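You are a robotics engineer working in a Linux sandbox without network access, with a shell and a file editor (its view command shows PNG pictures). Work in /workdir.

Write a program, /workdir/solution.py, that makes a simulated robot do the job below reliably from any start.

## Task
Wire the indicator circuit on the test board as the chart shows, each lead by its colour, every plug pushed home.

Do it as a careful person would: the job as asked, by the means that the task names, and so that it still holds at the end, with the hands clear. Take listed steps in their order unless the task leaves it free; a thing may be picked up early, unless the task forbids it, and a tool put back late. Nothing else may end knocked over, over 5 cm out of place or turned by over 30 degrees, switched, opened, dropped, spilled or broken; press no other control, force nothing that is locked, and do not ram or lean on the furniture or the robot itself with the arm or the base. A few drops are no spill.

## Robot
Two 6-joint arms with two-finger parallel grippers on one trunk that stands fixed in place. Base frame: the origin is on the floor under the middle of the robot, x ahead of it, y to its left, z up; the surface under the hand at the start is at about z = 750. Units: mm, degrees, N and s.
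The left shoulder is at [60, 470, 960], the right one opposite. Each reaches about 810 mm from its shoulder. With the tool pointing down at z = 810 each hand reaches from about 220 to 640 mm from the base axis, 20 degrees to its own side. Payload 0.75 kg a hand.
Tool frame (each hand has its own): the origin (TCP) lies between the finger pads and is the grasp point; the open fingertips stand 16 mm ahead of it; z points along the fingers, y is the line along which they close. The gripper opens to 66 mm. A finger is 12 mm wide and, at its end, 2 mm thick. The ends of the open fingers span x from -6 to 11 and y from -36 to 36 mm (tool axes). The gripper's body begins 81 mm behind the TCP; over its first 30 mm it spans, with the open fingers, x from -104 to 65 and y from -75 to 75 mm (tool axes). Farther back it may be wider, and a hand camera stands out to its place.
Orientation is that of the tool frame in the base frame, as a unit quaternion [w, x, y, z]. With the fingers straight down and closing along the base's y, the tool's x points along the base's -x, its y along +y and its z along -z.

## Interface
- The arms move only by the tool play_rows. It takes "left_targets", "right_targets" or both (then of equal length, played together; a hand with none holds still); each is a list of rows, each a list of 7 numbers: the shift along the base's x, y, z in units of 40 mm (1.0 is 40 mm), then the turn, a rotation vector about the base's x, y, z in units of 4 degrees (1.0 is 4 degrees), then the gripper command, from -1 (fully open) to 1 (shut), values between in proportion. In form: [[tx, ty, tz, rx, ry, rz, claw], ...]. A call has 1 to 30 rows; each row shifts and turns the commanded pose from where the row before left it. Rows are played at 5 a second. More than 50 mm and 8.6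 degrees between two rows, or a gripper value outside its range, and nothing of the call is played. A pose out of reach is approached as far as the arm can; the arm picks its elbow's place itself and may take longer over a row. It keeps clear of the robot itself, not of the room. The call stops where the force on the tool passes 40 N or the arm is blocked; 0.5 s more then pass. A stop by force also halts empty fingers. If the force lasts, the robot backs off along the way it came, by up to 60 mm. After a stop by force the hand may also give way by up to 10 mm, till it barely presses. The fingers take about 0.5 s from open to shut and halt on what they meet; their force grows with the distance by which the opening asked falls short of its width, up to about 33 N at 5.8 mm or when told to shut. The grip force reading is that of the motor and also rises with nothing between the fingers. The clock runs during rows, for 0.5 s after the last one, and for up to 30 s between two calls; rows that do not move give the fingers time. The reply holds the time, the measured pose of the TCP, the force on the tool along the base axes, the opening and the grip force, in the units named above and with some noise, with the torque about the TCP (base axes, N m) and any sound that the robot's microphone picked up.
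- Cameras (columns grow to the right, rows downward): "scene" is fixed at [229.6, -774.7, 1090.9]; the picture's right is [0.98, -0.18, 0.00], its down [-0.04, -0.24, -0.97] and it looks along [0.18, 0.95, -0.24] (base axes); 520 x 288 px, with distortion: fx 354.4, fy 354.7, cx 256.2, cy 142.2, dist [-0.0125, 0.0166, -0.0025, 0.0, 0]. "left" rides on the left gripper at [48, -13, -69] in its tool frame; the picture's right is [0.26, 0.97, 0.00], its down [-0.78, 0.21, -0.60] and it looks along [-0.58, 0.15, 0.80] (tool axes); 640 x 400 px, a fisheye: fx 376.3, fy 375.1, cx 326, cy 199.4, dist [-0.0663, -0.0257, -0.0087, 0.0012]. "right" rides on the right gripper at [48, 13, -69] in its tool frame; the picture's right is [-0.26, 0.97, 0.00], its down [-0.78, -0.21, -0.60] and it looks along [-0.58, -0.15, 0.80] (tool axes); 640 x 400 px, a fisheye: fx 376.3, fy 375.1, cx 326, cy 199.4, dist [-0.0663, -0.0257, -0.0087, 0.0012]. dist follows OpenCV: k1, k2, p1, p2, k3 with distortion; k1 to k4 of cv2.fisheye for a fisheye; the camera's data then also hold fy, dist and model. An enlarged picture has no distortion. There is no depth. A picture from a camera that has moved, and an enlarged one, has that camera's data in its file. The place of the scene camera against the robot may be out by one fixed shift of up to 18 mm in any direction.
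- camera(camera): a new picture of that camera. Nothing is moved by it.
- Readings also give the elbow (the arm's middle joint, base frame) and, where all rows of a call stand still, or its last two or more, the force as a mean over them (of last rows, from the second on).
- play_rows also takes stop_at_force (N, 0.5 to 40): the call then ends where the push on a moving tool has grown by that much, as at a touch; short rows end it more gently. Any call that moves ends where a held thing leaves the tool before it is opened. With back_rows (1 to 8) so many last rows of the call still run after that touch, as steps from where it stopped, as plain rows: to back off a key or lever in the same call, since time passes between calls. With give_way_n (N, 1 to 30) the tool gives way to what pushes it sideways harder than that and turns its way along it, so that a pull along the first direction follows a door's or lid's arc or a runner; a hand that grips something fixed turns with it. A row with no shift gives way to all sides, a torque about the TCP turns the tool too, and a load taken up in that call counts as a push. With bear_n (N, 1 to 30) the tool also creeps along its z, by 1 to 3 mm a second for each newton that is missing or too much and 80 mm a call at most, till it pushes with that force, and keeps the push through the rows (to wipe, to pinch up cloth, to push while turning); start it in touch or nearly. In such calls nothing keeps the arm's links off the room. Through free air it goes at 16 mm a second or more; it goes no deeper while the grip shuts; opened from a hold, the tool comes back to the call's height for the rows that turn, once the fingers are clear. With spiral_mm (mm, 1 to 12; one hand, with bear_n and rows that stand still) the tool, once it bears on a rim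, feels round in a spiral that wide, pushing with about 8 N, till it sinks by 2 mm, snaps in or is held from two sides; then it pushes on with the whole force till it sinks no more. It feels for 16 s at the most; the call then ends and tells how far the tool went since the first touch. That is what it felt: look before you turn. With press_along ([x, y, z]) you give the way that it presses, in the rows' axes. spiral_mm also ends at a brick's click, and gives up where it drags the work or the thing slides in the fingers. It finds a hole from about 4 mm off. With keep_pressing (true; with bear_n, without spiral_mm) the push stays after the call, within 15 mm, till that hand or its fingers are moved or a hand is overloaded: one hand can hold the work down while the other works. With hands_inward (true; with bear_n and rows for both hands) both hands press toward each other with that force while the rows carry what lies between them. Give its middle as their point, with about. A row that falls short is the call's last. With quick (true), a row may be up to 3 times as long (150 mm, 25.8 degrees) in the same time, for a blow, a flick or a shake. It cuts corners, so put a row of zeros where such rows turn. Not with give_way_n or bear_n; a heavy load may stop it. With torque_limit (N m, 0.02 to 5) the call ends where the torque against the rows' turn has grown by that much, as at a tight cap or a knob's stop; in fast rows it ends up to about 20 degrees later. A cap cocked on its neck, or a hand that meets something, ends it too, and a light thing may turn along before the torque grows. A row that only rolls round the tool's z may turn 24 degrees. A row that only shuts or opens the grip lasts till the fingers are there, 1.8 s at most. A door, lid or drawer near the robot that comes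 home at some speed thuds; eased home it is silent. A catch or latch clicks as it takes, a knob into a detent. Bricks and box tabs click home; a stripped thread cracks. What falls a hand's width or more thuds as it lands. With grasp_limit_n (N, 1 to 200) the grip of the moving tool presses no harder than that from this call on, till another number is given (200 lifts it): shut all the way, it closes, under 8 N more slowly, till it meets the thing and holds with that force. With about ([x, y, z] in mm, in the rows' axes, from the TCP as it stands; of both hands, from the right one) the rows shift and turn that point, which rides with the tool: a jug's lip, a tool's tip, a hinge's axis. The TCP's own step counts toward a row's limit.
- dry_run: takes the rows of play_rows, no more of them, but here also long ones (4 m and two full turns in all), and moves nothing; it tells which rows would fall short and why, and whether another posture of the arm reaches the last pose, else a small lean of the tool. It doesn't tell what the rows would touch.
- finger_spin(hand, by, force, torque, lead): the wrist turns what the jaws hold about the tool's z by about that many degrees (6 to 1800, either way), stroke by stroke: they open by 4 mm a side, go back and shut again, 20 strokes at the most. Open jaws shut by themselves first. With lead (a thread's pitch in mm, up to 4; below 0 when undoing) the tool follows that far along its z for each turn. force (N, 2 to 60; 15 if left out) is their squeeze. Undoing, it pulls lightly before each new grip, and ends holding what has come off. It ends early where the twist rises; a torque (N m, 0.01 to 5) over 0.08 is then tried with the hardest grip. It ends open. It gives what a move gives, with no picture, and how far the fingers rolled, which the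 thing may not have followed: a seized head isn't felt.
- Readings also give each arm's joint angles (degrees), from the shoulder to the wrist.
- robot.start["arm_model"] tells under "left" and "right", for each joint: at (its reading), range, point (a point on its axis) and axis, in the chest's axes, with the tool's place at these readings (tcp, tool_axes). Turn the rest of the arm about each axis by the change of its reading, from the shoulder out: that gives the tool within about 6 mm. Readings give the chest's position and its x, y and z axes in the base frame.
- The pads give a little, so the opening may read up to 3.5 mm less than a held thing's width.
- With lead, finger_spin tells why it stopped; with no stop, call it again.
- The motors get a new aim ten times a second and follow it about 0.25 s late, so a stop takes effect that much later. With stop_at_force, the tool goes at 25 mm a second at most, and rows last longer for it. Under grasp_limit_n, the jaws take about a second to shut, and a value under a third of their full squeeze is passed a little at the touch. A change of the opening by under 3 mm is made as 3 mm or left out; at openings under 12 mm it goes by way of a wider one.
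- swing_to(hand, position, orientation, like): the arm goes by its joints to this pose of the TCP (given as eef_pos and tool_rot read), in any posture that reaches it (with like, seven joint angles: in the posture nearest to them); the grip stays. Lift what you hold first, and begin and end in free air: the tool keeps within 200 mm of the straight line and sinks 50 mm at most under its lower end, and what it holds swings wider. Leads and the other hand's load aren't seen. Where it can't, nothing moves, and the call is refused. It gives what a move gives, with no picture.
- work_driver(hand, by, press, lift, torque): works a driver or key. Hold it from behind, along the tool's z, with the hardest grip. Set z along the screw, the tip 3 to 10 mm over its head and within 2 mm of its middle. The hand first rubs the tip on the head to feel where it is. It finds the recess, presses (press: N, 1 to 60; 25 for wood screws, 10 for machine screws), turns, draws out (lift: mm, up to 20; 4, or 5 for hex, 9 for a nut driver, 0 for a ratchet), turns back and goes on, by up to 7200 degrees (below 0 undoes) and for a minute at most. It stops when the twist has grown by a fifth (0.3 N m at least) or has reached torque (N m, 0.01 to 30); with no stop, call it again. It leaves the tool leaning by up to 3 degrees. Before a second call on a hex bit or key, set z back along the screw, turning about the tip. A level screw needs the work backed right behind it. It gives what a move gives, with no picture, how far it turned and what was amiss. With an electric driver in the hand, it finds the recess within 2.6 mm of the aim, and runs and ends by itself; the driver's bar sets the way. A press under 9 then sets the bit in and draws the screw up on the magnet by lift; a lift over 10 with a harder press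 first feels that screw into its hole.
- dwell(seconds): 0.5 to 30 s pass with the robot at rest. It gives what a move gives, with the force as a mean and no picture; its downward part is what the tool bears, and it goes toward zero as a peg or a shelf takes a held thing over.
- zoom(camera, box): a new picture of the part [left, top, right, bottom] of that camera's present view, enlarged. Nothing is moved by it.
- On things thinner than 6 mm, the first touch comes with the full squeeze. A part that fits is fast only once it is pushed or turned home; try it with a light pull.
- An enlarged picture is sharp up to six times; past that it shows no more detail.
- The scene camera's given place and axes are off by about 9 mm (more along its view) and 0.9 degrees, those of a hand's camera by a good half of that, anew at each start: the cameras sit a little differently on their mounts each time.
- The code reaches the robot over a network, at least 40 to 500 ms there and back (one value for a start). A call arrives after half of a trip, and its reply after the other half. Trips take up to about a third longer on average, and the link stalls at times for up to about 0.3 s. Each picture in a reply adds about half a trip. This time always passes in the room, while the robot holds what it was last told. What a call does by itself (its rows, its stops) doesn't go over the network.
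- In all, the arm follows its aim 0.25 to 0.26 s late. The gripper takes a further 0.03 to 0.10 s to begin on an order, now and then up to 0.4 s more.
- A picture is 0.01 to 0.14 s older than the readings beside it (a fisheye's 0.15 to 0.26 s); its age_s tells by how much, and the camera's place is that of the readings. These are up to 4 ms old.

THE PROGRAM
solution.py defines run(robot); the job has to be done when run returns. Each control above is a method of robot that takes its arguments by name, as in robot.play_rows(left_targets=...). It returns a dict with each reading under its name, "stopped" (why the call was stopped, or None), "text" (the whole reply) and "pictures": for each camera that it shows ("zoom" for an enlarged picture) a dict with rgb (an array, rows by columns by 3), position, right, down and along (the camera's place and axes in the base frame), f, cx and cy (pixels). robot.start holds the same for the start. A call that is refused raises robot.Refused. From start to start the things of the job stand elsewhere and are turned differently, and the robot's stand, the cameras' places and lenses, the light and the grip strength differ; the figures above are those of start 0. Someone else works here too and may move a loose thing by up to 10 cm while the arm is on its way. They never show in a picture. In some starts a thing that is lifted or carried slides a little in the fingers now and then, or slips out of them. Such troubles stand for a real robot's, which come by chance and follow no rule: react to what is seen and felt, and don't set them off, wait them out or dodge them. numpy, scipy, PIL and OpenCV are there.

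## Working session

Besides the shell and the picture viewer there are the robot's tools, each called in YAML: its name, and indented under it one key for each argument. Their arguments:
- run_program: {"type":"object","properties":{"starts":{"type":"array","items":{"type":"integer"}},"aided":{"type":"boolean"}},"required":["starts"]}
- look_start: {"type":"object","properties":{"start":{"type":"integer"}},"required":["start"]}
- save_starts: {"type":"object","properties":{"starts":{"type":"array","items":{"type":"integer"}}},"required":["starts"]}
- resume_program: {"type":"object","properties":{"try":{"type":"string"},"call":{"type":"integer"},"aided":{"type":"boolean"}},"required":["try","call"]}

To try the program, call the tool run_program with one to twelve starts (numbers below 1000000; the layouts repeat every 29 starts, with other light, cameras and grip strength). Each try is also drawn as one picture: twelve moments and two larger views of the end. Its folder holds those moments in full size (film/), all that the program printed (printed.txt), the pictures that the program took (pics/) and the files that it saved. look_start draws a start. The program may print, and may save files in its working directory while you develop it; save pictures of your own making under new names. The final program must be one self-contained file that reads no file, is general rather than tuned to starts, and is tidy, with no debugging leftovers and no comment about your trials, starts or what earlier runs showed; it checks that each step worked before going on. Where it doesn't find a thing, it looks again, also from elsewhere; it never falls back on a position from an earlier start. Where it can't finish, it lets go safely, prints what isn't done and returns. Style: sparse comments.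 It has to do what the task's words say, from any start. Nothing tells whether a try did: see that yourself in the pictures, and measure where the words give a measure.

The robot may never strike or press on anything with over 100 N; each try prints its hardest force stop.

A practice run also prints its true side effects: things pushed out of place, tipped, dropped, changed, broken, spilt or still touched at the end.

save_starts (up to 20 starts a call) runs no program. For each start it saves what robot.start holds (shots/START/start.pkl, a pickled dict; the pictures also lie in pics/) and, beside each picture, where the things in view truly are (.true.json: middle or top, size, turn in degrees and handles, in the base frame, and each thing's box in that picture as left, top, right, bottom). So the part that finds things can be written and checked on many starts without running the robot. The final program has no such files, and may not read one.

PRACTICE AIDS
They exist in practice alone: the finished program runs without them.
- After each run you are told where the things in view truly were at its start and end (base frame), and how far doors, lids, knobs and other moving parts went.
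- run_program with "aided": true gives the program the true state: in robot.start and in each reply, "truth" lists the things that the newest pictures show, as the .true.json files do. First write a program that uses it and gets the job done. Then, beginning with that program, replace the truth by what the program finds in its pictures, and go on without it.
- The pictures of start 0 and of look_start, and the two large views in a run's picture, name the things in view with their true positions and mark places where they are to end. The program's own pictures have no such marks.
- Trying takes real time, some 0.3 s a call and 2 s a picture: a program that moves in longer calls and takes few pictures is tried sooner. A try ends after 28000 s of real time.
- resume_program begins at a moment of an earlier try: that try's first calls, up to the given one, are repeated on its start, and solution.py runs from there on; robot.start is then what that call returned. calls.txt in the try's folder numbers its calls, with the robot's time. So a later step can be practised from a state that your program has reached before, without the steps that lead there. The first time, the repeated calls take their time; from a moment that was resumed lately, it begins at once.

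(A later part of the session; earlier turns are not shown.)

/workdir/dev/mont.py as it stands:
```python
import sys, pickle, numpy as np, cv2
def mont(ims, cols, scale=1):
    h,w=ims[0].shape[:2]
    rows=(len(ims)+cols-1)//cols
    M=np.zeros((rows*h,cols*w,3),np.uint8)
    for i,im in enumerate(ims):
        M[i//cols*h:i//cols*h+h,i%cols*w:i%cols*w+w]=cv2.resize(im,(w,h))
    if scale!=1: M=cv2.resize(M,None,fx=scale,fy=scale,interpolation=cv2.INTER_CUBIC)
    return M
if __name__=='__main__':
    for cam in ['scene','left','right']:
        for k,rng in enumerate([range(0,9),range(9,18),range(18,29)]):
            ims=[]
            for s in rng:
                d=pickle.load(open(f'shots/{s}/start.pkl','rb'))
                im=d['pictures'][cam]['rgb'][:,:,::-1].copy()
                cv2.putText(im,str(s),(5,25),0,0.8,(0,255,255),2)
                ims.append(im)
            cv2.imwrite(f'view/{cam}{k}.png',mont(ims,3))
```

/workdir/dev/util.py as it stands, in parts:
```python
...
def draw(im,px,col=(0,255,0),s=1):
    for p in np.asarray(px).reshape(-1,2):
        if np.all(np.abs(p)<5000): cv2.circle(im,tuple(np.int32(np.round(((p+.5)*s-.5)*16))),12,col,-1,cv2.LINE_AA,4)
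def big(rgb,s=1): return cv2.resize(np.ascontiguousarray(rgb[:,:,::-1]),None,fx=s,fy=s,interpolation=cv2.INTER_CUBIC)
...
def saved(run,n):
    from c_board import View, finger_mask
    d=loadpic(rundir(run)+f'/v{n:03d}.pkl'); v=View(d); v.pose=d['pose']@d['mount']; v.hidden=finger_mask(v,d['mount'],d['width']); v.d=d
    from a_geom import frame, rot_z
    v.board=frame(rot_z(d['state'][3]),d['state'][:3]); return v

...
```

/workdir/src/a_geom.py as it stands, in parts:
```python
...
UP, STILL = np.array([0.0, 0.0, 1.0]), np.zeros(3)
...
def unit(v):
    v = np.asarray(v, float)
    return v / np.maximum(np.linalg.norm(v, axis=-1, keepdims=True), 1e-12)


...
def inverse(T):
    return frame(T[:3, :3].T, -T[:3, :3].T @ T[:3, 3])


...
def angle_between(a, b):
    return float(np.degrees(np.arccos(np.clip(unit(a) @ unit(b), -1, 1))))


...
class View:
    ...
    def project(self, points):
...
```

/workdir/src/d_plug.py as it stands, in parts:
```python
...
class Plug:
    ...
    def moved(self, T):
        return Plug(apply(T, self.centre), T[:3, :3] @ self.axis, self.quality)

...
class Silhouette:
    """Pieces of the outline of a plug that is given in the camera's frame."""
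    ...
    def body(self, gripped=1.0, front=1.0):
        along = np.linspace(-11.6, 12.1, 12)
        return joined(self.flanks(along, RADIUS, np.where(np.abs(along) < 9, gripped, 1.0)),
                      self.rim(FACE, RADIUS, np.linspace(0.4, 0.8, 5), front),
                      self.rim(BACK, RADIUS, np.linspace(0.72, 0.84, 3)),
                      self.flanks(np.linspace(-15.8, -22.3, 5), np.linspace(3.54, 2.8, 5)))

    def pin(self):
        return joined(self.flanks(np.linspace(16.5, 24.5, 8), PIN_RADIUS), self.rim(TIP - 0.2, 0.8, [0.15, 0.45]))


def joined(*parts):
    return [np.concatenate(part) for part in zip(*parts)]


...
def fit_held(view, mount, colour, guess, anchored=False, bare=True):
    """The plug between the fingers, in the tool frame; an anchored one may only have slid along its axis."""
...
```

```bash
cd /workdir && head -120 runs/030_start3/log.txt | cut -c1-170
```

```text
plugs blue [([373.0, 235.0, 757.0], 100, np.float64(1.0)), ([430.0, -109.0, 755.0], -80, np.float64(0.98))]
== blue [373. 235. 757.] 100 2 left 38 8.4 28
seen 12 [374.34 236.14 757.7 ] [-0.18  0.98 -0.03] 0.96 (array([377., 241., 756.]), 90)
close 13 [374.1  235.48 758.66] [-0.18  0.98 -0.02] 0.88
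close 14 [374.1  235.55 758.19] [-0.18  0.98 -0.02] 0.88
close 15 [374.08 235.7  757.15] [-0.17  0.98 -0.05] 0.94
touch [11.   9.2  7.3  4.5  4.5  4.5] [-8.4, 7.7, 8.9]
down [0.27 1.   1.46]
held 16 11.2 [ 0.55  0.24 12.51] 52.8 0.96
18 c50 tip [-71.2   4.9  16.3] mid [-71.    4.7] load [ 0.5  0.2 12.7] 54.2 0.88 540/600 ([452, 105, 834], 1)
   free [ 0.8  0.1 12.1] 52.7 0.91 kept 0.76
20 c53 tip [ 0.2 -0.1 13. ] mid [ 0.4 -0. ] load [ 0.6  0.2 12.8] 54.2 0.76 224/259 ([523, 100, 831], 2)
   hole [0.1 1.  2.3] [-0.3  0.6 -2.2] [-0.4  0.4 -6.8]
   press [0. 0.] 14 gap 4.3 [-0.2  0.6] [-0.4  0.6  0.3] [7.2, -4.3, 14.7] 
   press [0. 0.] 14 gap 2.1 [-0.4  0.5] [-0.1  0.4  0.2] [8.7, -6.5, 14.3] 
   press [0. 0.] 14 gap -0.2 [-0.5  0.6] [-0.4  0.5  0.4] [7.6, -6.3, 14.9] 
   press [0. 0.] 14 gap -0.2 [-0.2  0.5] [-0.3  0.2  0.5] [3.8, -1.9, 19.4] 
   read gap -0.2
22 c63 tip [ -0.4   0.1 -13.6] mid [-0.5  0.5] load [ 0.5  0.1 12.7] 54.2 0.72 253/305 ([522, 100, 804], 3)
plugs blue [([429.0, -119.0, 758.0], -127, np.float64(1.0))]
== relay blue [ 429. -119.  758.] -127 right 20 [ 309. -108.  756.] -136 3.5 70
seen 24 [ 429.69 -119.47  759.18] [-0.6  -0.8  -0.07] 0.96 (array([ 432., -117.,  757.]), 85)
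close 25 [ 428.56 -119.78  758.56] [-0.6  -0.79 -0.09] 0.8
close 26 [ 428.33 -119.44  758.31] [-0.6  -0.79 -0.11] 0.8
close 27 [ 428.41 -119.65  757.72] [-0.59 -0.8  -0.12] 0.8
touch [9.7 7.6 4.7 2.1 2.  2. ] [-8.9, -9.1, 8.3]
down [-1.06 -0.64 -1.04]
held 28 11.2 [ 0.61 -0.35 11.4 ] 65.7 0.7
touch [15.4 11.9  7.6  2.8  1.7  1.7  1.7] [-4.7, -8.2, 10.4]
plugs blue [([310.0, -104.0, 757.0], -141, np.float64(1.0))]
== blue [ 310. -104.  757.] -141 7 right 38 0.1 103
seen 30 [ 311.53 -103.86  760.17] [-0.77 -0.64 -0.05] 0.88 (array([ 313., -102.,  756.]), 90)
close 31 [ 310.94 -103.81  758.05] [-0.77 -0.63 -0.01] 0.92
close 32 [ 311.06 -104.91  756.81] [-0.77 -0.63  0.  ] 1.0
close 33 [ 311.76 -105.95  755.81] [-0.78 -0.63  0.01] 1.0
touch [11.5  8.   4.9  4.9  4.9] [-6.3, -8.3, 7.7]
down [-0.44  2.08  1.93]
held 34 11.2 [ 1.89 -0.41 13.43] 54.0 0.97
36 c124 tip [-61.2  -4.   27.1] mid [-61.7  -4.1] load [ 2.1 -0.4 12.9] 54.8 0.73 398/428 ([461, -177, 845], 3)
   free [ 2.2 -0.3 12.8] 54.2 0.94 kept 0.94
38 c127 tip [0.9 0.9 8.8] mid [0.9 0.7] load [ 2.1 -0.3 12.9] 54.6 0.94 224/241 ([523, -171, 827], 2)
   hole [-0.4 -0.9  3.3] [-0.1 -0.2 -1.2] [ 0.2  0.1 -3. ] [ 0.2  0.3 -4.7]
   press [0. 0.] 8 gap 6.0 [0.1 0.4] [ 0.3  0.4 -0.2] [6.8, 4.7, 6.8] 
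   press [0. 0.] 14 gap 4.0 [0.2 0.3] [ 0.3  0.2 -0.2] [4.7, 2.0, 12.4] 
   press [0. 0.] 14 gap 3.7 [0.4 0.4] [ 0.6  0.2 -0.6] [7.8, 4.3, 15.8] 
   press [2. 0.] 15 gap -0.4 [0.2 0.4] [ 0.   2.1 -0.3] [-0.1, 0.0, 13.7] 
   press [2. 0.] 14 gap -0.5 [0.3 0.5] [ 0.2  2.  -0.3] [4.0, 2.6, 17.2] 
   read gap -0.5
40 c139 tip [ -0.4  -0.  -13.7] mid [ 0.5 -0.2] load [ 2.1 -0.3 12.9] 54.6 0.91 196/253 ([523, -172, 804], 0)
plugs red [([405.0, 281.0, 746.0], 87, np.float64(1.0)), ([387.0, -72.0, 748.0], -95, np.float64(0.98))]
== red [405. 281. 746.] 87 0 left 38 0.5 142
seen 41 [407.   276.77 754.47] [0.05 1.   0.05] 0.98 (array([408., 281., 756.]), 90)
close 42 [406.55 275.71 756.82] [ 0.06  1.   -0.01] 1.0
close 43 [406.32 275.46 757.62] [ 0.06  1.   -0.02] 0.88
close 44 [406.46 275.72 756.63] [ 0.06  1.   -0.01] 1.0
touch [9.9 7.8 6.6 5.4 4.3 4.2 4.2] [-5.8, 4.2, 5.0]
down [-0.59 -0.02  1.18]
held 45 10.9 [ 1.06  0.23 13.45] 52.4 0.91
47 c168 tip [-76.5   4.7  13.9] mid [-76.1   4.5] load [ 1.7 -0.1 11.5] 52.4 0.71 337/441 ([449, 216, 831], 1)
   free [ 1.8 -0.  11.5] 54.1 0.7 kept 0.72
49 c171 tip [ 1.  -0.6 12.2] mid [ 1.  -0.3] load [ 1.7 -0.  11.6] 52.3 0.72 123/175 ([526, 212, 829], 1)
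   dab [0.3 1.3 3.2] [-0.   0.6  0.2] [-0.   0.7  0.1]
   dab [ 1.2 -0.   0.9] [ 1.8 -1.5  1.1] [ 1.9 -1.5  1.1]
   hole [ 1.9 -1.5  1.1] [-0.9  0.1 -1.1] [-1.   0.1 -2.1] [-0.6 -0.  -3. ] [-1.1  0.5 -5.8]
   press [0. 0.] 14 gap 5.4 [-2.   0.4] [-0.2  0.2 -0.1] [8.9, -4.9, 13.7] 
   press [0. 0.] 14 gap 4.9 [-2.   0.4] [-0.2  0.2 -0.1] [0.1, 2.1, 16.1] 
   press [2. 0.] 15 gap 0.9 [-2.4  0.4] [0.  2.4 0.1] [-4.3, 3.3, 14.7] 
   press [2. 0.] 14 gap 0.9 [-2.2  0.5] [ 0.1  2.  -0.1] [1.8, -0.8, 18.0] 
   read gap 0.9
51 c188 tip [ -2.2  -0.2 -13.4] mid [-1.3  0. ] load [ 1.9 -0.1 11.8] 52.3 0.8 149/209 ([523, 212, 804], 1)
plugs red [([389.0, -72.0, 746.0], -96, np.float64(1.0))]
== red [389. -72. 746.] -96 4 left 38 0.2 195
seen 53 [390.46 -72.46 755.27] [-0.1  -0.99 -0.08] 0.93 (array([392., -71., 757.]), 88)
close 54 [390.55 -70.68 757.57] [-0.1  -0.99 -0.03] 0.88
close 55 [390.51 -70.69 757.48] [-0.11 -0.99 -0.03] 0.89
close 56 [388.13 -70.13 757.42] [-0.23 -0.97 -0.03] 0.1
seen 57 [389.53 -67.98 755.08] [-0.37 -0.93 -0.  ] 0.96 (array([391., -67., 756.]), 89)
close 57 [389.43 -67.67 755.69] [-0.38 -0.93 -0.01] 0.96
close 58 [389.37 -67.93 755.89] [-0.38 -0.93 -0.02] 1.0
close 59 [389.55 -65.88 755.72] [-0.42 -0.91 -0.02] 0.96
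touch [11.2 11.   9.5  8.8  6.8  5.8  5.8] [3.1, -0.6, 4.9]
down [ 1.29 -1.95  2.8 ]
held 60 11.2 [-0.84  0.33 11.34] 50.3 0.97
62 c227 tip [-60.6  14.7  18. ] mid [-60.2  14.9] load [-0.8  0.2 10.7] 50.9 0.85 458/508 ([463, 3, 835], 1)
   free [-0.6  0.2 10.5] 50.6 0.87 kept 0.91
64 c230 tip [-2.   0.2 10.2] mid [-2.   0.3] load [-0.7  0.2 10.7] 50.8 0.91 224/281 ([521, -12, 828], 1)
   hole [ 0.9 -0.2  4.4] [ 0.  -0.2 -2.5] [-0.3 -0.1 -5.6]
   press [0. 0.] 14 gap -0.6 [-0.3  0.2] [-0.8  1.2  0.7] [1.5, -0.2, 13.0] 
   press [0. 0.] 14 gap -0.9 [0.  0.1] [-0.7  0.8  0.9] [0.6, -0.5, 20.7] 
   read gap -0.9
66 c238 tip [ -0.4   0.1 -14.5] mid [-0.2  0.3] load [-0.8  0.1 10.7] 50.8 0.67 212/262 ([523, -12, 804], 1)
plugs green [([369.0, -206.0, 752.0], -94, np.float64(1.0)), ([355.0, 136.0, 754.0], 104, np.float64(1.0))]
== green [ 369. -206.  752.] -94 3 right 38 2.4 241
seen 67 [ 370.01 -207.64  754.87] [-0.08 -1.   -0.03] 0.88 (array([ 374., -205.,  756.]), 90)
close 68 [ 369.82 -207.33  754.78] [-0.08 -1.    0.01] 0.96
close 69 [ 369.72 -207.27  755.  ] [-0.08 -1.    0.02] 1.0
close 70 [ 369.93 -207.42  754.46] [-0.08 -1.    0.02] 0.96
touch [10.1  8.8  6.9  5.8  5.7  5.7] [-3.6, -2.9, 6.0]
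down [-1.12 -0.63  2.66]
held 71 10.9 [-0.03 -0.48 12.91] 53.4 0.96
73 c265 tip [-68.9  -3.3  18.9] mid [-69.5  -3.8] load [ 0.4 -0.2 12.1] 52.8 0.88 405/475 ([453, 47, 837], 3)
   free [ 0.4 -0.2 12.2] 53.0 0.91 kept 0.91
75 c268 tip [-1.6 -1.6  8.5] mid [-1.4 -1.6] load [ 0.4 -0.2 12.1] 52.8 0.91 224/287 ([521, 50, 826], 0)
   hole [0.5 0.8 5.8] [ 0.2  0.1 -2.5] [ 0.1  0.2 -4.1]
   press [0. 0.] 8 gap 5.3 [-0.1  0.3] [ 0.7  0.6 -0. ] [-3.0, -7.7, 8.9] 
   press [0. 0.] 14 gap -0.4 [-0.1  0.3] [ 0.8  1.  -0.5] [3.4, 5.3, 14.0] 
   press [0. 0.] 14 gap -0.8 [0.2 0.6] [ 1.1  0.8 -0.7] [-1.9, -5.8, 19.0] 
   read gap -0.8
77 c277 tip [  0.   -0.1 -13.8] mid [ 0.3 -0.6] load [ 0.  -0.2 11.8] 52.8 0.89 240/300 ([523, 52, 804], 1)
plugs green [([360.0, 155.0, 760.0], 174, np.float64(0.99))]
== green [360. 155. 760.] 174 1 left 32 3.8 285
seen 79 [359.71 155.51 756.84] [-0.99  0.1   0.04] 0.99 (array([359., 158., 756.]), 90)
!! green a green plug has turned out of reach 289
plugs green [([361.0, 156.0, 761.0], 174, np.float64(0.99))]
== green [361. 156. 761.] 174 1 left 32 3.8 295
seen 81 [359.5  155.68 756.87] [-0.99  0.09  0.09] 0.99 (array([359., 158., 756.]), 90)
!! green a green plug has turned out of reach 298
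plugs green [([360.0, 156.0, 761.0], 175, np.float64(0.99))]
== relay green [360. 156. 761.] 175 left 20 [312. 192. 756.] 146 13.0 304
seen 83 [359.68 155.58 757.23] [-0.99  0.1  -0.06] 1.0 (array([359., 158., 756.]), 90)
```

```bash
cd /workdir && awk '/^== red \[ 358/,/^!! red a red/' runs/030_start0/log.txt | cut -c1-170 | head -50; awk '/^== yellow \[257/,/^!! yellow a/' runs/030_start0/log.txt | cut -c1-170 | head -40
```

```text
== red [ 358. -190.  746.] -93 4 right 38 0.3 166
seen 42 [ 360.37 -195.8   751.92] [-0.05 -1.    0.06] 0.89 (array([ 354., -197.,  756.]), 90)
close 43 [ 359.95 -194.7   754.27] [-0.04 -1.    0.01] 0.88
close 44 [ 360.2  -194.04  755.27] [-0.03 -1.    0.01] 1.0
close 45 [ 360.18 -194.58  754.55] [-0.04 -1.    0.01] 0.92
touch [10.1  9.4  9.3] [-3.4, -4.5, 2.7]
down [0.49 0.8  6.27]
held 46 10.9 [ 1.4   0.63 10.15] 50.1 0.45
48 c190 tip [-73.1  -6.5  14.8] mid [-73.1  -6. ] load [1.9 0.5 8.9] 51.1 0.6 514/594 ([456, -67, 830], 3)
   free [ 2.7  0.5 11.1] 56.1 0.63 kept 0.6
50 c193 tip [-0.1 -0.3 13.7] mid [-0.1 -0.5] load [2.  0.5 9. ] 51.1 0.6 302/351 ([529, -62, 829], 2)
   dab [ 0.6 -1.1  2.8] [ 1.5 -0.5  2.7] [ 1.5 -0.6  2.6]
   dab [ 1.5 -0.6  2.6] [ 2.  -0.3  2.5] [ 2.1 -0.3  2.6]
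   dab [ 2.1 -0.3  2.6] [ 1.4 -0.8  2.6] [ 1.5 -0.9  2.6]
   dab [ 1.5 -0.9  2.6] [ 2.4 -0.   2.6] [2.5 0.  2.6]
   dab [2.5 0.  2.6] [ 1.8 -0.5  2.6] [ 1.7 -0.4  2.5]
   dab [ 1.7 -0.4  2.5] [ 2.8 -0.1  2.2] [ 2.8 -0.2  2.4]
   dab [ 2.8 -0.2  2.4] [ 0.8 -2.   2.3] [ 0.8 -1.9  2.2]
   dab [ 0.8 -1.9  2.2] [ 2.8 -0.5  2.1] [ 2.8 -0.5  2.2]
   dab [ 2.8 -0.5  2.2] [ 1.7 -1.5  2.5] [ 1.7 -1.5  2.5]
   dab [ 1.7 -1.5  2.5] [ 2.1 -1.4  2.4] [ 2.1 -1.5  2.4]
   dab [ 2.1 -1.5  2.4] [ 1.8 -1.6  2.5] [ 1.7 -1.7  2.4]
!! again False
52 c221 tip [-46.5 -10.3  19.5] mid [-44.9 -10.1] load [1.4 0.8 9.7] 55.0 0.52 460/542 ([483, -72, 835], 7)
   free [ 1.2  0.4 10.4] 55.5 0.6 kept 0.59
54 c224 tip [-2.   2.7 13.8] mid [-2.1  2.3] load [ 2.6  0.6 10.5] 55.0 0.59 308/357 ([526, -59, 831], 3)
   dab [0.3 0.1 3.4] [0.7 0.1 0.6] [ 0.8 -0.   0.6]
   dab [1.1 0.3 0.5] [1.8 0.8 0.4] [1.9 0.7 0.3]
   dab [-0.4 -1.4  0.7] [-0.2 -1.3  0.7] [-0.2 -1.3  0.7]
   dab [0.5 0.7 1.3] [0.7 0.8 0.3] [0.8 0.8 0.3]
   dab [-0.4 -0.3  0.3] [ 0.3 -0.2  0.4] [ 0.3 -0.3  0.3]
   dab [2.5 0.6 0.5] [2.9 0.9 0.4] [3.  0.9 0.4]
   dab [-1.1 -2.4  0.5] [-0.8 -2.2  0.5] [-0.9 -2.3  0.5]
   dab [1.4 1.  0.6] [2.2 1.2 0.2] [2.5 1.3 0.1]
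   dab [-0.9 -2.   0.4] [-0.8 -1.9  0.4] [-0.7 -1.9  0.5]
   dab [-0.1 -1.4  0. ] [ 1.5 -0.7  0.1] [ 1.4 -0.7  0.1]
   dab [-0.1 -1.   0.6] [-0.2 -1.   0.4] [-0.3 -1.1  0.5]
!! again False
56 c262 tip [-50.2 -10.2  18.9] mid [-45.9  -9.6] load [ 1.4  0.3 10.9] 64.8 0.76 468/548 ([481, -71, 836], 4)
   free [ 1.3  0.4 11. ] 64.9 0.75 kept 0.76
58 c265 tip [-0.7  0.8 15.6] mid [-0.5  0.6] load [ 1.3  0.4 10.9] 64.8 0.76 259/305 ([527, -61, 833], 5)
   dab [-0.4  0.7  3.7] [ 0.2  0.1 -0.1] [ 0.4  0.1 -0.2]
   dab [1.5 0.2 0.6] [1.8 0.3 0.2] [ 1.8 -0.  -0.3]
   dab [ 0.3 -1.5  0.2] [ 0.1 -2.2 -0.1] [ 0.1 -2.2 -0.2]
   dab [ 0.6 -0.5  0.1] [ 1.   0.1 -0.3] [ 1.2  0.1 -0.4]
   dab [-0.  -2.2  0.3] [ 0.5 -1.2 -0.2] [ 0.6 -1.3 -0.4]
   dab [2.4 0.  0.5] [ 3.2 -0.1 -0.4] [ 3.2 -0.2 -0.3]
   dab [-1.  -3.6 -0.3] [-0.9 -2.9 -0.2] [-0.9 -2.9 -0.3]
   dab [ 0.5 -0.3  0.1] [ 1.4  1.2 -0.4] [ 1.4  1.1 -0.4]
   dab [-1.2 -3.5 -0.4] [-1.3 -2.5 -0.3] [-1.4 -2.7 -0.4]
== yellow [257. 126. 746.] 93 5 right 38 0.3 554
seen 111 [264.12 128.72 754.9 ] [-0.03  1.   -0.03] 1.0 (array([256., 130., 756.]), 90)
close 112 [264.56 127.91 756.53] [-0.02  1.   -0.  ] 1.0
close 113 [264.75 127.47 757.03] [-0.02  1.    0.01] 1.0
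close 114 [265.09 127.8  757.47] [-0.02  1.    0.01] 1.0
touch [8.9 9.1 8.8] [0.0, 0.3, 3.4]
down [-0.72  0.09  5.82]
held 115 11.0 [-0.47  0.11 12.38] 51.5 0.7
117 c578 tip [-73.  -19.9  11.2] mid [-71.2 -19.6] load [-0.7  0.1 12.7] 52.9 0.7 358/433 ([454, -130, 828], 3)
   free [-0.5  0.1 12.6] 51.4 0.69 kept 0.7
119 c581 tip [ 0.2  0.4 12.6] mid [0.1 0.3] load [-0.5  0.  12.8] 52.9 0.7 235/278 ([525, -110, 830], 1)
   dab [ 1.1 -0.8  3.9] [ 1.6 -0.8  1. ] [ 1.4 -1.1  1. ]
   dab [ 1.4 -1.1  1. ] [ 2.5 -0.4  0.9] [ 2.6 -0.4  0.9]
   dab [-0.5 -1.7  0.9] [ 0.  -1.4  0.9] [-0.1 -1.5  0.9]
   dab [ 1.2 -0.2  2. ] [ 0.9 -0.5  0.6] [ 1.  -0.5  0.6]
   dab [-0.5 -1.5  0.7] [-0.  -1.2  0.6] [-0.  -1.2  0.8]
   dab [2.  0.2 1.3] [2.5 0.3 0.7] [2.6 0.4 0.6]
   dab [-2.9 -2.1  0.1] [-2.5 -1.8 -0. ] [-2.7 -1.9 -0.1]
   dab [0.9 0.9 0.7] [ 1.6  1.3 -0.3] [ 1.8  1.2 -0.3]
   dab [-1.6 -1.3 -0.6] [-2.1 -1.9 -1. ] [-2.1 -1.9 -1.1]
   dab [ 1.5 -2.7 -0.3] [ 2.  -1.8 -1.2] [ 1.8 -2.  -1.5]
   dab [-0.8 -2.8 -1.9] [-0.5 -2.3 -2.1] [-1.  -2.6 -2.4]
!! again False
121 c618 tip [-40.3  -7.4  19.4] mid [-47.1  -9.4] load [ 0.6  0.3 12.2] 38.5 0.54 359/410 ([479, -120, 838], 25)
   free [ 0.6  0.4 11.8] 24.0 0.55 kept 0.39
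123 c621 tip [ 2.3  4.1 15.4] mid [-4.2  3.4] load [ 0.6  0.4 11.8] 24.0 0.55 237/316 ([522, -106, 831], 10)
!! yellow a yellow plug has slid in the fingers 621
```

```bash
cd /workdir && awk '/^== red \[ 372/,/^!! red a red/' runs/030_start1/log.txt | cut -c1-170 | head -30; awk '/^== yellow \[288/,/^!! yellow a/' runs/030_start1/log.txt | cut -c1-170 | head -60; cat dev/v.py
```

```text
== red [ 372. -118.  745.] -90 4 left 38 0.2 188
seen 51 [ 377.27 -114.87  752.59] [-0.   -1.   -0.03] 0.89 (array([ 373., -121.,  756.]), 90)
close 52 [ 377.59 -113.74  754.8 ] [-0.01 -1.   -0.  ] 0.88
close 53 [ 377.65 -113.38  754.82] [-0. -1.  0.] 0.88
close 54 [ 377.37 -113.49  755.19] [-0.01 -1.    0.  ] 0.89
touch [9.1 8.1 7.8 7.4] [2.2, -3.7, 2.6]
down [ 1.05 -0.02  4.41]
held 55 10.8 [-0.12 -0.13 12.08] 50.5 0.53
57 c210 tip [-72.9  13.8   8.9] mid [-71.3  13.7] load [-0.4 -0.  12.5] 52.0 0.53 415/478 ([454, 3, 825], 4)
   free [-0.4  0.2 12.9] 51.6 0.59 kept 0.55
59 c213 tip [-0.3  1.3 14.6] mid [-0.4  1.6] load [-0.3  0.1 12.6] 51.9 0.55 248/318 ([525, -11, 832], 1)
   dab [0.8 0.6 2.8] [1.6 0.4 0.8] [ 2.1 -0.1  0.8]
   dab [ 2.  -0.3  1. ] [ 2.3 -1.   1. ] [ 2.3 -1.2  0.8]
   dab [0.1 0.5 1.6] [0.1 0.7 0.8] [0.1 0.5 0.7]
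   dab [-0.4 -0.2  0.7] [-0.4 -0.2  0.7] [-0.3 -0.2  0.7]
   dab [ 0.5 -1.7  1.9] [ 1.  -1.7  0.6] [ 1.  -1.7  0.5]
   dab [ 1.9 -2.7  0.6] [ 2.3 -2.5  0.5] [ 2.3 -2.5  0.3]
   dab [-3.7 -0.  -0.4] [-3.6 -1.2 -0.5] [-3.5 -1.3 -0.9]
   dab [0.7 1.1 0. ] [ 1.3  0.1 -0.4] [ 1.2  0.2 -0.7]
   dab [ 0.4  0.9 -0.4] [ 0.6  1.  -1.2] [ 0.6  0.8 -1.5]
   dab [ 0.7 -0.9 -0.8] [ 1.4 -1.8 -1.4] [ 1.5 -1.6 -1.6]
   dab [-2.8  1.1 -2.1] [-2.9  0.8 -2.5] [-2.6  0.8 -2.6]
!! again False
load? 61 10.8 [-0.56  1.16 10.6 ] [ 0.8 -0.   0.6] 0.33
load? 62 10.8 [-0.39  1.47 10.59] [ 0.83 -0.01  0.55] 0.37
!! red a red plug is not properly in the fingers 252
== yellow [288. -33. 752.] -103 5 left 38 7.3 438
seen 101 [293.1  -35.48 748.28] [-0.21 -0.98 -0.04] 0.86 (array([290., -39., 756.]), 90)
close 102 [293.78 -33.04 753.13] [-0.21 -0.98  0.01] 0.9
close 103 [293.87 -32.82 753.69] [-0.21 -0.98  0.01] 0.9
close 104 [294.2  -32.52 754.96] [-0.21 -0.98 -0.01] 0.88
touch [8.4 8.4 8.6] [0.7, -1.3, 3.0]
down [ 1.8  -2.06  5.65]
held 105 10.9 [-1.15 -0.19 10.7 ] 49.3 0.51
load? 107 10.9 [-1.11 -0.15 10.95] [ 0.76 -0.02  0.65] 0.43
108 c464 tip [-67.7  20.    5.8] mid [-66.5  19.3] load [-1.2 -0.1 11.2] 49.8 0.46 318/377 ([460, -40, 822], 4)
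   free [-1.7  0.2 13. ] 53.2 0.64 kept 0.43
110 c467 tip [-5.  -0.5  8.6] mid [-3.  -0.4] load [-1.7  0.2 13. ] 53.2 0.64 258/323 ([522, -60, 826], 2)
   free [-2.   0.3 13.3] 52.6 0.62 kept 0.61
112 c470 tip [3.6 2.2 9.6] mid [3.4 2.2] load [-1.8  0.3 12.9] 53.1 0.61 230/291 ([528, -58, 827], 2)
   free [-1.8  0.2 13. ] 54.8 0.62 kept 0.61
114 c473 tip [0.8 0.6 8.3] mid [0.7 0.6] load [-1.8  0.2 12.9] 53.1 0.61 238/306 ([525, -59, 825], 2)
   hole [-0.3  0.2  4.6] [-0.2 -0.9  0.1] [-1.5 -0.2 -3.8] [-1.6 -0.5 -6.8]
   press [0. 0.] 14 gap 3.1 [-1.8 -0.2] [-0.9  0.7  0.5] [-1.1, 4.9, 17.2] 
   press [0. 0.] 14 gap 2.7 [-1.9 -0.3] [-1.3  1.   0.8] [4.1, -6.1, 18.0] 
   press [2. 0.] 15 gap 1.2 [-2.4 -0.1] [-0.6  2.7  0.6] [-7.5, 11.3, 19.5] 
   press [2. 0.] 14 gap 0.1 [-3.  -0.1] [-0.8  3.   0.6] [-5.9, 9.3, 20.5] 
   press [2. 0.] 14 gap -0.5 [-2.5  0.1] [-0.6  2.7  0.5] [2.7, -4.0, 20.1] 
   read gap -0.5
116 c485 tip [ -3.2  -0.5 -11. ] mid [-2.1 -0.5] load [-4.3 -0.1 11.1] 53.1 0.6 196/290 ([522, -60, 807], 2)
   press [2. 0.] 14 gap 2.6 [-3.2 -0.7] [-0.7  2.6  0.6] [3.1, -6.5, 17.8] 
   press [4. 0.] 15 gap 2.4 [-3.6 -0.7] [-0.5  4.9  0.4] [-9.0, 12.6, 21.6] 
   press [0. 0.] 16 gap 2.0 [-3.2 -0.4] [-1.2  1.4  0.6] [9.2, -12.0, 14.3] 
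   press [2. 2.] 17 gap 1.9 [-3.6 -0.9] [-2.8  3.1  0.6] [1.9, -3.8, 16.8] 
   press [ 2. -2.] 18 gap 1.7 [-3.3  0. ] [0.7 2.8 0.6] [-5.6, 13.4, 24.2] 
   press [6. 1.] 19 gap 1.6 [-4.  -0.7] [-1.1  6.8  0.1] [-3.6, 1.8, 24.6] 
   read gap 1.6
118 c493 tip [ -4.1  -0.5 -11.2] mid [-1.  -0.5] load [-5.2 -0.1 10.4] 53.0 0.55 190/266 ([523, -60, 806], 1)
   press [2. 0.] 14 gap 2.6 [-3.5 -0.4] [-0.7  2.6  0.4] [4.0, -6.2, 19.0] 
   press [4. 0.] 15 gap 2.6 [-3.7 -0.4] [-0.3  4.8  0.4] [-8.2, 11.5, 19.8] 
   press [0. 0.] 16 gap 2.8 [-3.1 -0.5] [-1.6  1.1  0.7] [7.1, -9.8, 15.8] 
   press [2. 2.] 17 gap 2.8 [-3.6 -0.4] [-2.4  3.1  0.6] [3.4, -6.8, 17.6] 
   press [ 2. -2.] 18 gap 2.6 [-3.3  0.1] [0.6 3.  0.3] [-3.5, 10.1, 23.6] 
   press [6. 1.] 19 gap 2.4 [-3.9 -0.3] [-1.   6.7  0.2] [-1.1, -4.5, 24.8] 
   press [-2. -1.] 19 gap 2.7 [-2.6 -0.3] [-0.9 -1.1  1.2] [8.2, -7.4, 25.6] 
   press [ 4. -2.] 19 gap 2.7 [-3.3 -0.1] [ 0.5  4.7 -0. ] [0.2, -1.5, 24.3] 
   press [0. 2.] 19 gap 2.9 [-3.2 -0.5] [-3.2  1.5  0.9] [11.4, -15.8, 18.1] 
   press [7. 0.] 19 gap 2.2 [-4.1 -0. ] [-0.7  8.  -0.5] [-10.8, 13.7, 25.5] 
   press [-4.  0.] 19 gap 2.9 [-2.2 -0. ] [-2.1 -3.2  1.2] [11.9, -12.1, 22.4] 
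   read gap 2.9
120 c506 tip [ -1.4  -0.5 -10.3] mid [-3.2  0.3] load [-5.5 -0.2 10.2] 53.1 0.39 176/293 ([522, -60, 808], 3)
   press [2. 0.] 14 gap 3.1 [-2.5 -0.9] [-0.7  2.8  0.7] [-8.9, 14.0, 20.8] 
   press [4. 0.] 15 gap 3.1 [-2.9 -0.7] [-0.4  4.5  0.6] [-9.7, 13.2, 22.0] 
   press [0. 0.] 16 gap 3.1 [-2.6 -0.8] [-1.4  1.2  0.6] [8.6, -12.8, 15.8] 
   press [2. 2.] 17 gap 3.2 [-2.7 -1.2] [-2.6  3.   0.6] [3.3, -8.8, 17.7] 
   press [ 2. -2.] 18 gap 3.0 [-2.6 -0.4] [0.5 2.8 0.8] [-7.2, 14.2, 24.4] 
   press [6. 1.] 19 gap 3.0 [-3.5 -1.1] [-1.   7.3  0.1] [-11.7, 15.0, 26.8] 
   press [-2. -1.] 19 gap 3.2 [-1.8 -0.7] [-0.9 -1.3  1.2] [8.1, -8.2, 22.3] 
   press [ 4. -2.] 19 gap 2.9 [-2.7 -0.5] [0.4 4.7 0. ] [-7.8, 13.5, 25.7] 
   press [0. 2.] 19 gap 3.4 [-2.1 -1.1] [-2.8  1.1  0.8] [7.6, -14.0, 21.0] 
   press [7. 0.] 19 gap 2.9 [-3.8 -0.7] [-0.4  7.8 -0.2] [-10.4, 14.9, 24.7] 
   press [-4.  0.] 19 gap 3.4 [-1.5 -0.6] [-2.  -3.2  1.5] [11.4, -11.6, 22.4] 
   read gap 3.4
122 c519 tip [-1.8 -0.6 -9.9] mid [-3.2  0.1] load [-5.9 -0.3  9.9] 53.1 0.4 179/293 ([522, -60, 808], 4)
!! again True
124 c526 tip [-50.3   6.   22.8] mid [-46.    4.6] load [-7.3 -0.5 10.4] 63.0 0.49 327/465 ([479, -55, 839], 11)
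# v.py RUN n1 n2 ... : montage of saved views (gamma lifted)
from util import *
run=rundir(sys.argv[1]); ims=[]
args=sys.argv[2:]; cols=3
if args[0].startswith('c'): cols=int(args[0][1:]); args=args[1:]
for n in args:
    d=loadpic(f'{run}/v{int(n):03d}.pkl'); im=big(np.uint8((d['rgb']/255.)**.7*255))
    if im.shape[0]>400: im=cv2.resize(im,None,fx=400/im.shape[0],fy=400/im.shape[0],interpolation=cv2.INTER_AREA)
    cv2.putText(im,n,(4,18),0,.6,(0,255,255),2); ims.append(im)
cv2.imwrite('/workdir/view/a.png',mont(ims,cols))
```

```bash
cd /workdir/dev && cat util.py && python3 v.py 30/0 c4 45 46 50 115
```

```text
import sys, json, glob, pickle, os
sys.path.insert(0,'/workdir/src'); sys.path.insert(0,'/workdir/dev')
import numpy as np, cv2
np.set_printoptions(precision=2, suppress=True, linewidth=170)
from mont import mont
def loadpic(path):
    if path.endswith('.pkl'):
        d=pickle.load(open(path,'rb'))
        if d['rgb'].ndim<3: d['rgb']=cv2.imdecode(d['rgb'],1)
        return d
    d=json.load(open(path[:-4]+'.json')); d['rgb']=cv2.imread(path)[:,:,::-1].copy(); return d
def draw(im,px,col=(0,255,0),s=1):
    for p in np.asarray(px).reshape(-1,2):
        if np.all(np.abs(p)<5000): cv2.circle(im,tuple(np.int32(np.round(((p+.5)*s-.5)*16))),12,col,-1,cv2.LINE_AA,4)
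def big(rgb,s=1): return cv2.resize(np.ascontiguousarray(rgb[:,:,::-1]),None,fx=s,fy=s,interpolation=cv2.INTER_CUBIC)
def tool_of(st,h):
    from a_geom import frame, Rotation
    q=st[h+'_tool_rot']; return frame(Rotation.from_quat([*q[1:],q[0]]).as_matrix(),st[h+'_eef_pos'])
def true_plugs(things):
    if isinstance(things,dict): things=things['things']
    return [(t['name'].split()[0],np.array(t['centre'],float),t['tilt']) for t in things if 'plug' in t['name']]
def saved(run,n):
    from c_board import View, finger_mask
    d=loadpic(rundir(run)+f'/v{n:03d}.pkl'); v=View(d); v.pose=d['pose']@d['mount']; v.hidden=finger_mask(v,d['mount'],d['width']); v.d=d
    from a_geom import frame, rot_z
    v.board=frame(rot_z(d['state'][3]),d['state'][:3]); return v

def rundir(run):
    if '/' in run: a,b=run.split('/'); return f'/workdir/runs/{int(a):03d}_start{b}'
    return sorted(glob.glob(f'/workdir/runs/{int(run):03d}*'))[0]
```

View /workdir/view/a.png

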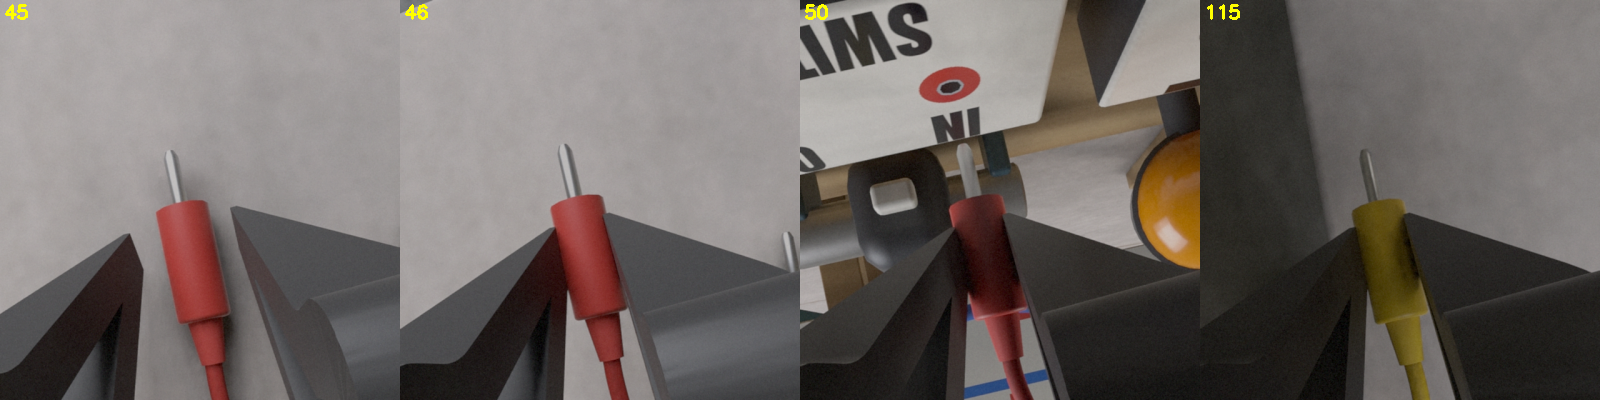

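```bash
cd /workdir/dev && cat > t1.py <<'EOF'
from util import *
from d_plug import *
ims=[]
for run,n,col in (('30/0',46,'red'),('30/0',50,'red'),('30/0',115,'yellow'),('30/1',105,'yellow')):
    v=saved(run,n); m=v.d['mount']; g=Plug(*v.d['load'])
    nrm=unit(np.cross([0,1.,0],g.axis))
    print(run,n,'guess',g.centre,g.axis,nrm)
    best=None
    for k in (0,-2,-4,-6,-8):
        p=fit_held(v,m,col,Plug(g.centre+k*nrm,g.axis))
        print('  ',k,p.centre,round(p.centre@nrm,1),round(angle_between(p.axis,UP),1),round(p.quality,2))
        if k==0: first=p
        if best is None or p.quality>best.quality: best=p
    im=big(v.rgb,2)
    for p,c in ((first,(0,255,0)),(best,(255,255,0))):
        s=Silhouette(p.moved(inverse(m))); draw(im,v.project(joined(s.body(),s.pin())[0]),c,2)
    ims.append(im[220:800,200:560])
cv2.imwrite('/workdir/view/a.png',mont(ims,4))
EOF
python3 t1.py
```

```text
30/0 46 guess [ 2.3  0.  10.9] [0.79 0.   0.62] [ 0.62  0.   -0.79]
   0 [ 1.4   0.63 10.15] -7.1 50.1 0.45
   -2 [-0.67 -0.23 15.64] -12.7 53.6 0.91
   -4 [-0.71 -0.25 15.73] -12.8 53.8 0.91
   -6 [-0.74 -0.27 15.81] -12.9 54.2 0.94
   -8 [-0.8  -0.3  15.94] -13.1 54.1 0.94
30/0 50 guess [1.86 0.47 8.95] [ 0.78 -0.02  0.63] [ 0.63  0.   -0.78]
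   0 [ 2.74  0.45 11.1 ] -6.9 56.1 0.63
   -2 [ 1.23  0.28 11.63] -8.3 58.3 0.75
   -4 [ 0.57  0.13 12.8 ] -9.6 52.4 0.7
   -6 [-0.02 -0.11 14.41] -11.2 53.2 0.85
   -8 [-0.42 -0.14 15.31] -12.2 54.1 0.72
30/0 115 guess [ 2.3  0.  10.9] [0.79 0.   0.62] [ 0.62  0.   -0.79]
   0 [-0.47  0.11 12.38] -10.0 51.5 0.7
   -2 [-1.35 -0.16 14.62] -12.4 52.9 0.92
   -4 [-1.61 -0.28 15.32] -13.1 53.3 0.93
   -6 [-1.63 -0.28 15.35] -13.1 53.3 0.93
   -8 [-1.65 -0.28 15.4 ] -13.2 53.3 0.91
30/1 105 guess [ 2.3  0.  10.9] [0.79 0.   0.62] [ 0.62  0.   -0.79]
   0 [-1.15 -0.19 10.7 ] -9.1 49.3 0.51
   -2 [-1.56  0.02 11.83] -10.3 49.9 0.53
   -4 [-2.16  0.35 13.5 ] -12.0 50.8 0.7
   -6 [-2.55  0.55 14.57] -13.1 51.4 0.7
   -8 [-2.87  0.67 15.37] -13.9 49.1 0.69
```

View /workdir/view/a.png

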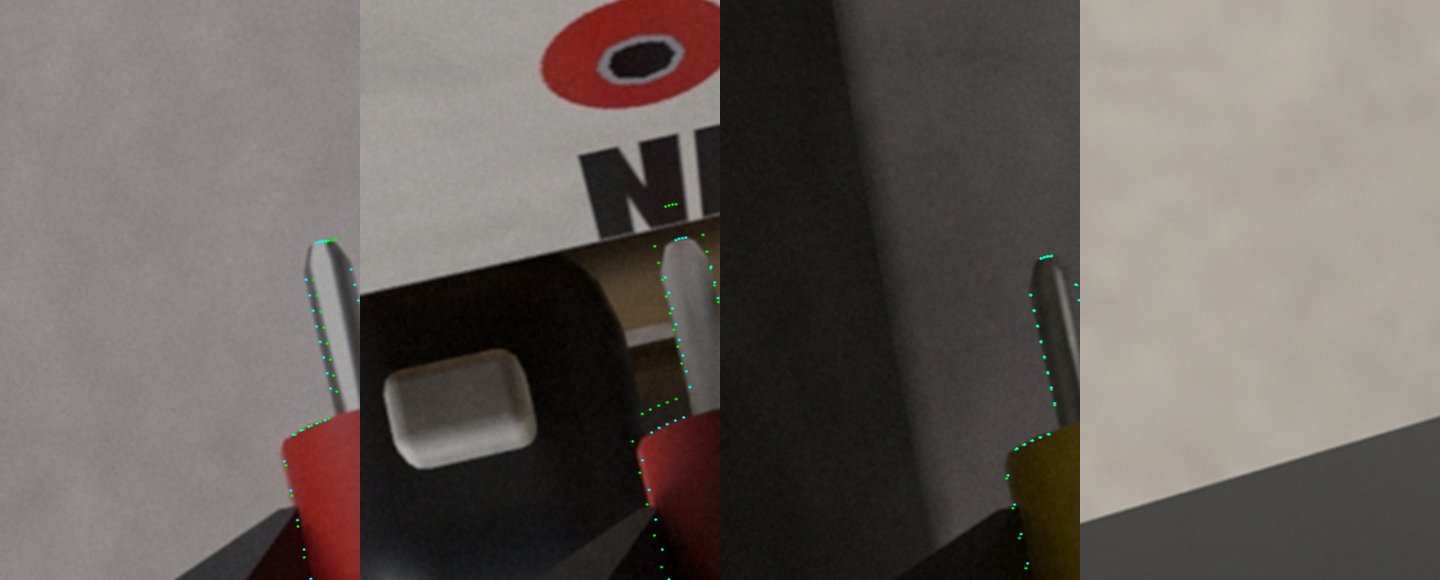

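```bash
cd /workdir && awk '/^== relay red \[419/,/^== yellow \[288/' runs/030_start1/log.txt | cut -c1-150 | head -32; awk '/^== relay blue \[433/,/^== red/' runs/030_start1/log.txt | cut -c1-150 | head -22; ls runs/030_start1/film | head -20
```

```text
== relay red [419. -43. 753.] -148 right 0 [391. -26. 756.] -119 1.5 315
seen 77 [419.1  -40.82 752.47] [-0.85 -0.53  0.  ] 0.84 (array([413., -47., 756.]), 90)
close 78 [419.14 -40.3  754.2 ] [-0.86 -0.52  0.03] 0.8
close 79 [418.16 -40.85 753.72] [-0.84 -0.53  0.06] 0.83
close 80 [418.92 -40.32 754.95] [-0.84 -0.54  0.05] 0.84
touch [7.3 6.5 5.6 5.4 5.2] [-0.2, 0.4, 3.6]
down [-1.33 -0.43  2.15]
held 81 11.0 [ 1.1  -0.39 13.29] 92.3 0.85
touch [13.1 10.6 10.4 10. ] [-4.4, -5.1, 2.2]
plugs red [([389.0, -27.0, 755.0], -162, np.float64(0.89))]
== relay red [389. -27. 755.] -162 right 0 [391. -26. 756.] -119 1.2 346
seen 83 [390.77 -24.72 753.06] [-0.96 -0.28 -0.08] 0.81 (array([384., -30., 758.]), 81)
close 84 [389.99 -24.74 756.13] [-0.94 -0.29 -0.18] 0.74
close 85 [389.85 -24.63 757.14] [-0.96 -0.28 -0.1 ] 0.82
close 86 [389.51 -24.34 758.33] [-0.96 -0.27 -0.07] 0.92
touch [8.4 6.6 5.1 4.5 4.4] [-2.7, -4.7, 6.5]
down [-0.13 -0.89  1.39]
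held 87 11.2 [ 1.02 -0.54 13.09] 93.5 0.72
touch [11.3  9.   7.1  5.8  3.6  3.6  3.5] [-4.1, -3.5, 5.1]
plugs red [([393.0, -32.0, 753.0], -158, np.float64(0.86))]
== relay red [393. -32. 753.] -158 right 0 [391. -26. 756.] -119 1.2 381
seen 89 [395.54 -30.45 752.35] [-0.94 -0.33 -0.09] 0.88 (array([388., -36., 758.]), 81)
close 90 [394.75 -30.07 756.03] [-0.92 -0.34 -0.2 ] 0.76
close 91 [395.32 -29.89 755.89] [-0.93 -0.33 -0.13] 0.64
seen 92 [393.77 -30.41 758.02] [-0.95 -0.32 -0.  ] 0.68 (array([388., -36., 758.]), 81)
close 92 [393.54 -30.29 759.06] [-0.94 -0.33 -0.04] 0.8
close 93 [393.33 -30.26 758.94] [-0.94 -0.33 -0.05] 0.8
touch [10.7 10.5 10.4] [-1.3, -3.4, 1.5]
down [-0.64 -0.45  7.4 ]
held 94 10.6 [ 4.31  0.12 12.85] 99.7 0.62
touch [11.4 10.5 10.2  8.9  8.4  8.3] [-3.6, -3.4, 5.5]
plugs red [([393.0, -26.0, 752.0], -157, np.float64(0.91))]
== relay blue [433. 102. 758.] 106 left 10 [364.  24. 756.] 130 5.6 75
seen 27 [434.28 102.13 754.85] [-0.27  0.96 -0.  ] 0.86 (array([432.,  99., 756.]), 90)
close 28 [434.43 102.18 756.5 ] [-0.25  0.96 -0.1 ] 0.96
close 29 [434.27 102.09 756.51] [-0.24  0.96 -0.12] 0.98
close 30 [434.68 101.51 756.41] [-0.24  0.96 -0.11] 0.98
touch [11.2  8.7  6.3  3.8  3.8  3.8] [-0.6, 1.5, 6.8]
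down [-0.21 -0.22  0.84]
held 31 11.2 [2.43 0.07 9.13] 80.9 0.64
touch [10.5  7.8  7.3  7.1] [-2.4, 4.0, 3.6]
plugs blue [([359.0, 25.0, 758.0], 153, np.float64(0.98))]
== relay blue [359.  25. 758.] 153 right 20 [364.  24. 756.] 130 4.6 104
seen 33 [359.42  26.84 761.07] [-0.9   0.43 -0.08] 0.95 (array([355.,  23., 759.]), 76)
close 34 [359.51  27.04 759.38] [-0.9   0.44 -0.07] 0.84
close 35 [358.94  26.62 758.02] [-0.9   0.44 -0.07] 0.86
close 36 [360.17  28.67 758.17] [-0.87  0.44 -0.23] 1.0
touch [12.1 11.4 11.1 10.9] [4.4, 5.3, 2.1]
down [-0.19 -0.04  7.88]
held 37 10.9 [ 2.59 -0.07 10.98] 79.5 0.62
touch [12.3 11.5 11.5] [-5.0, -5.3, 5.4]
plugs blue [([362.0, 23.0, 759.0], 156, np.float64(1.0))]
== relay blue [362.  23. 759.] 156 right 20 [365.  24. 756.] 130 4.6 136
seen 39 [362.2   25.13 761.  ] [-0.91  0.41 -0.07] 0.97 (array([358.,  20., 759.]), 77)
00_0s.png
01_53s.png
02_110s.png
03_246s.png
04_386s.png
05_595s.png
06_823s.png
07_1015s.png
08_1252s.png
09_1717s.png
10_2113s.png
11_2497s.png
```

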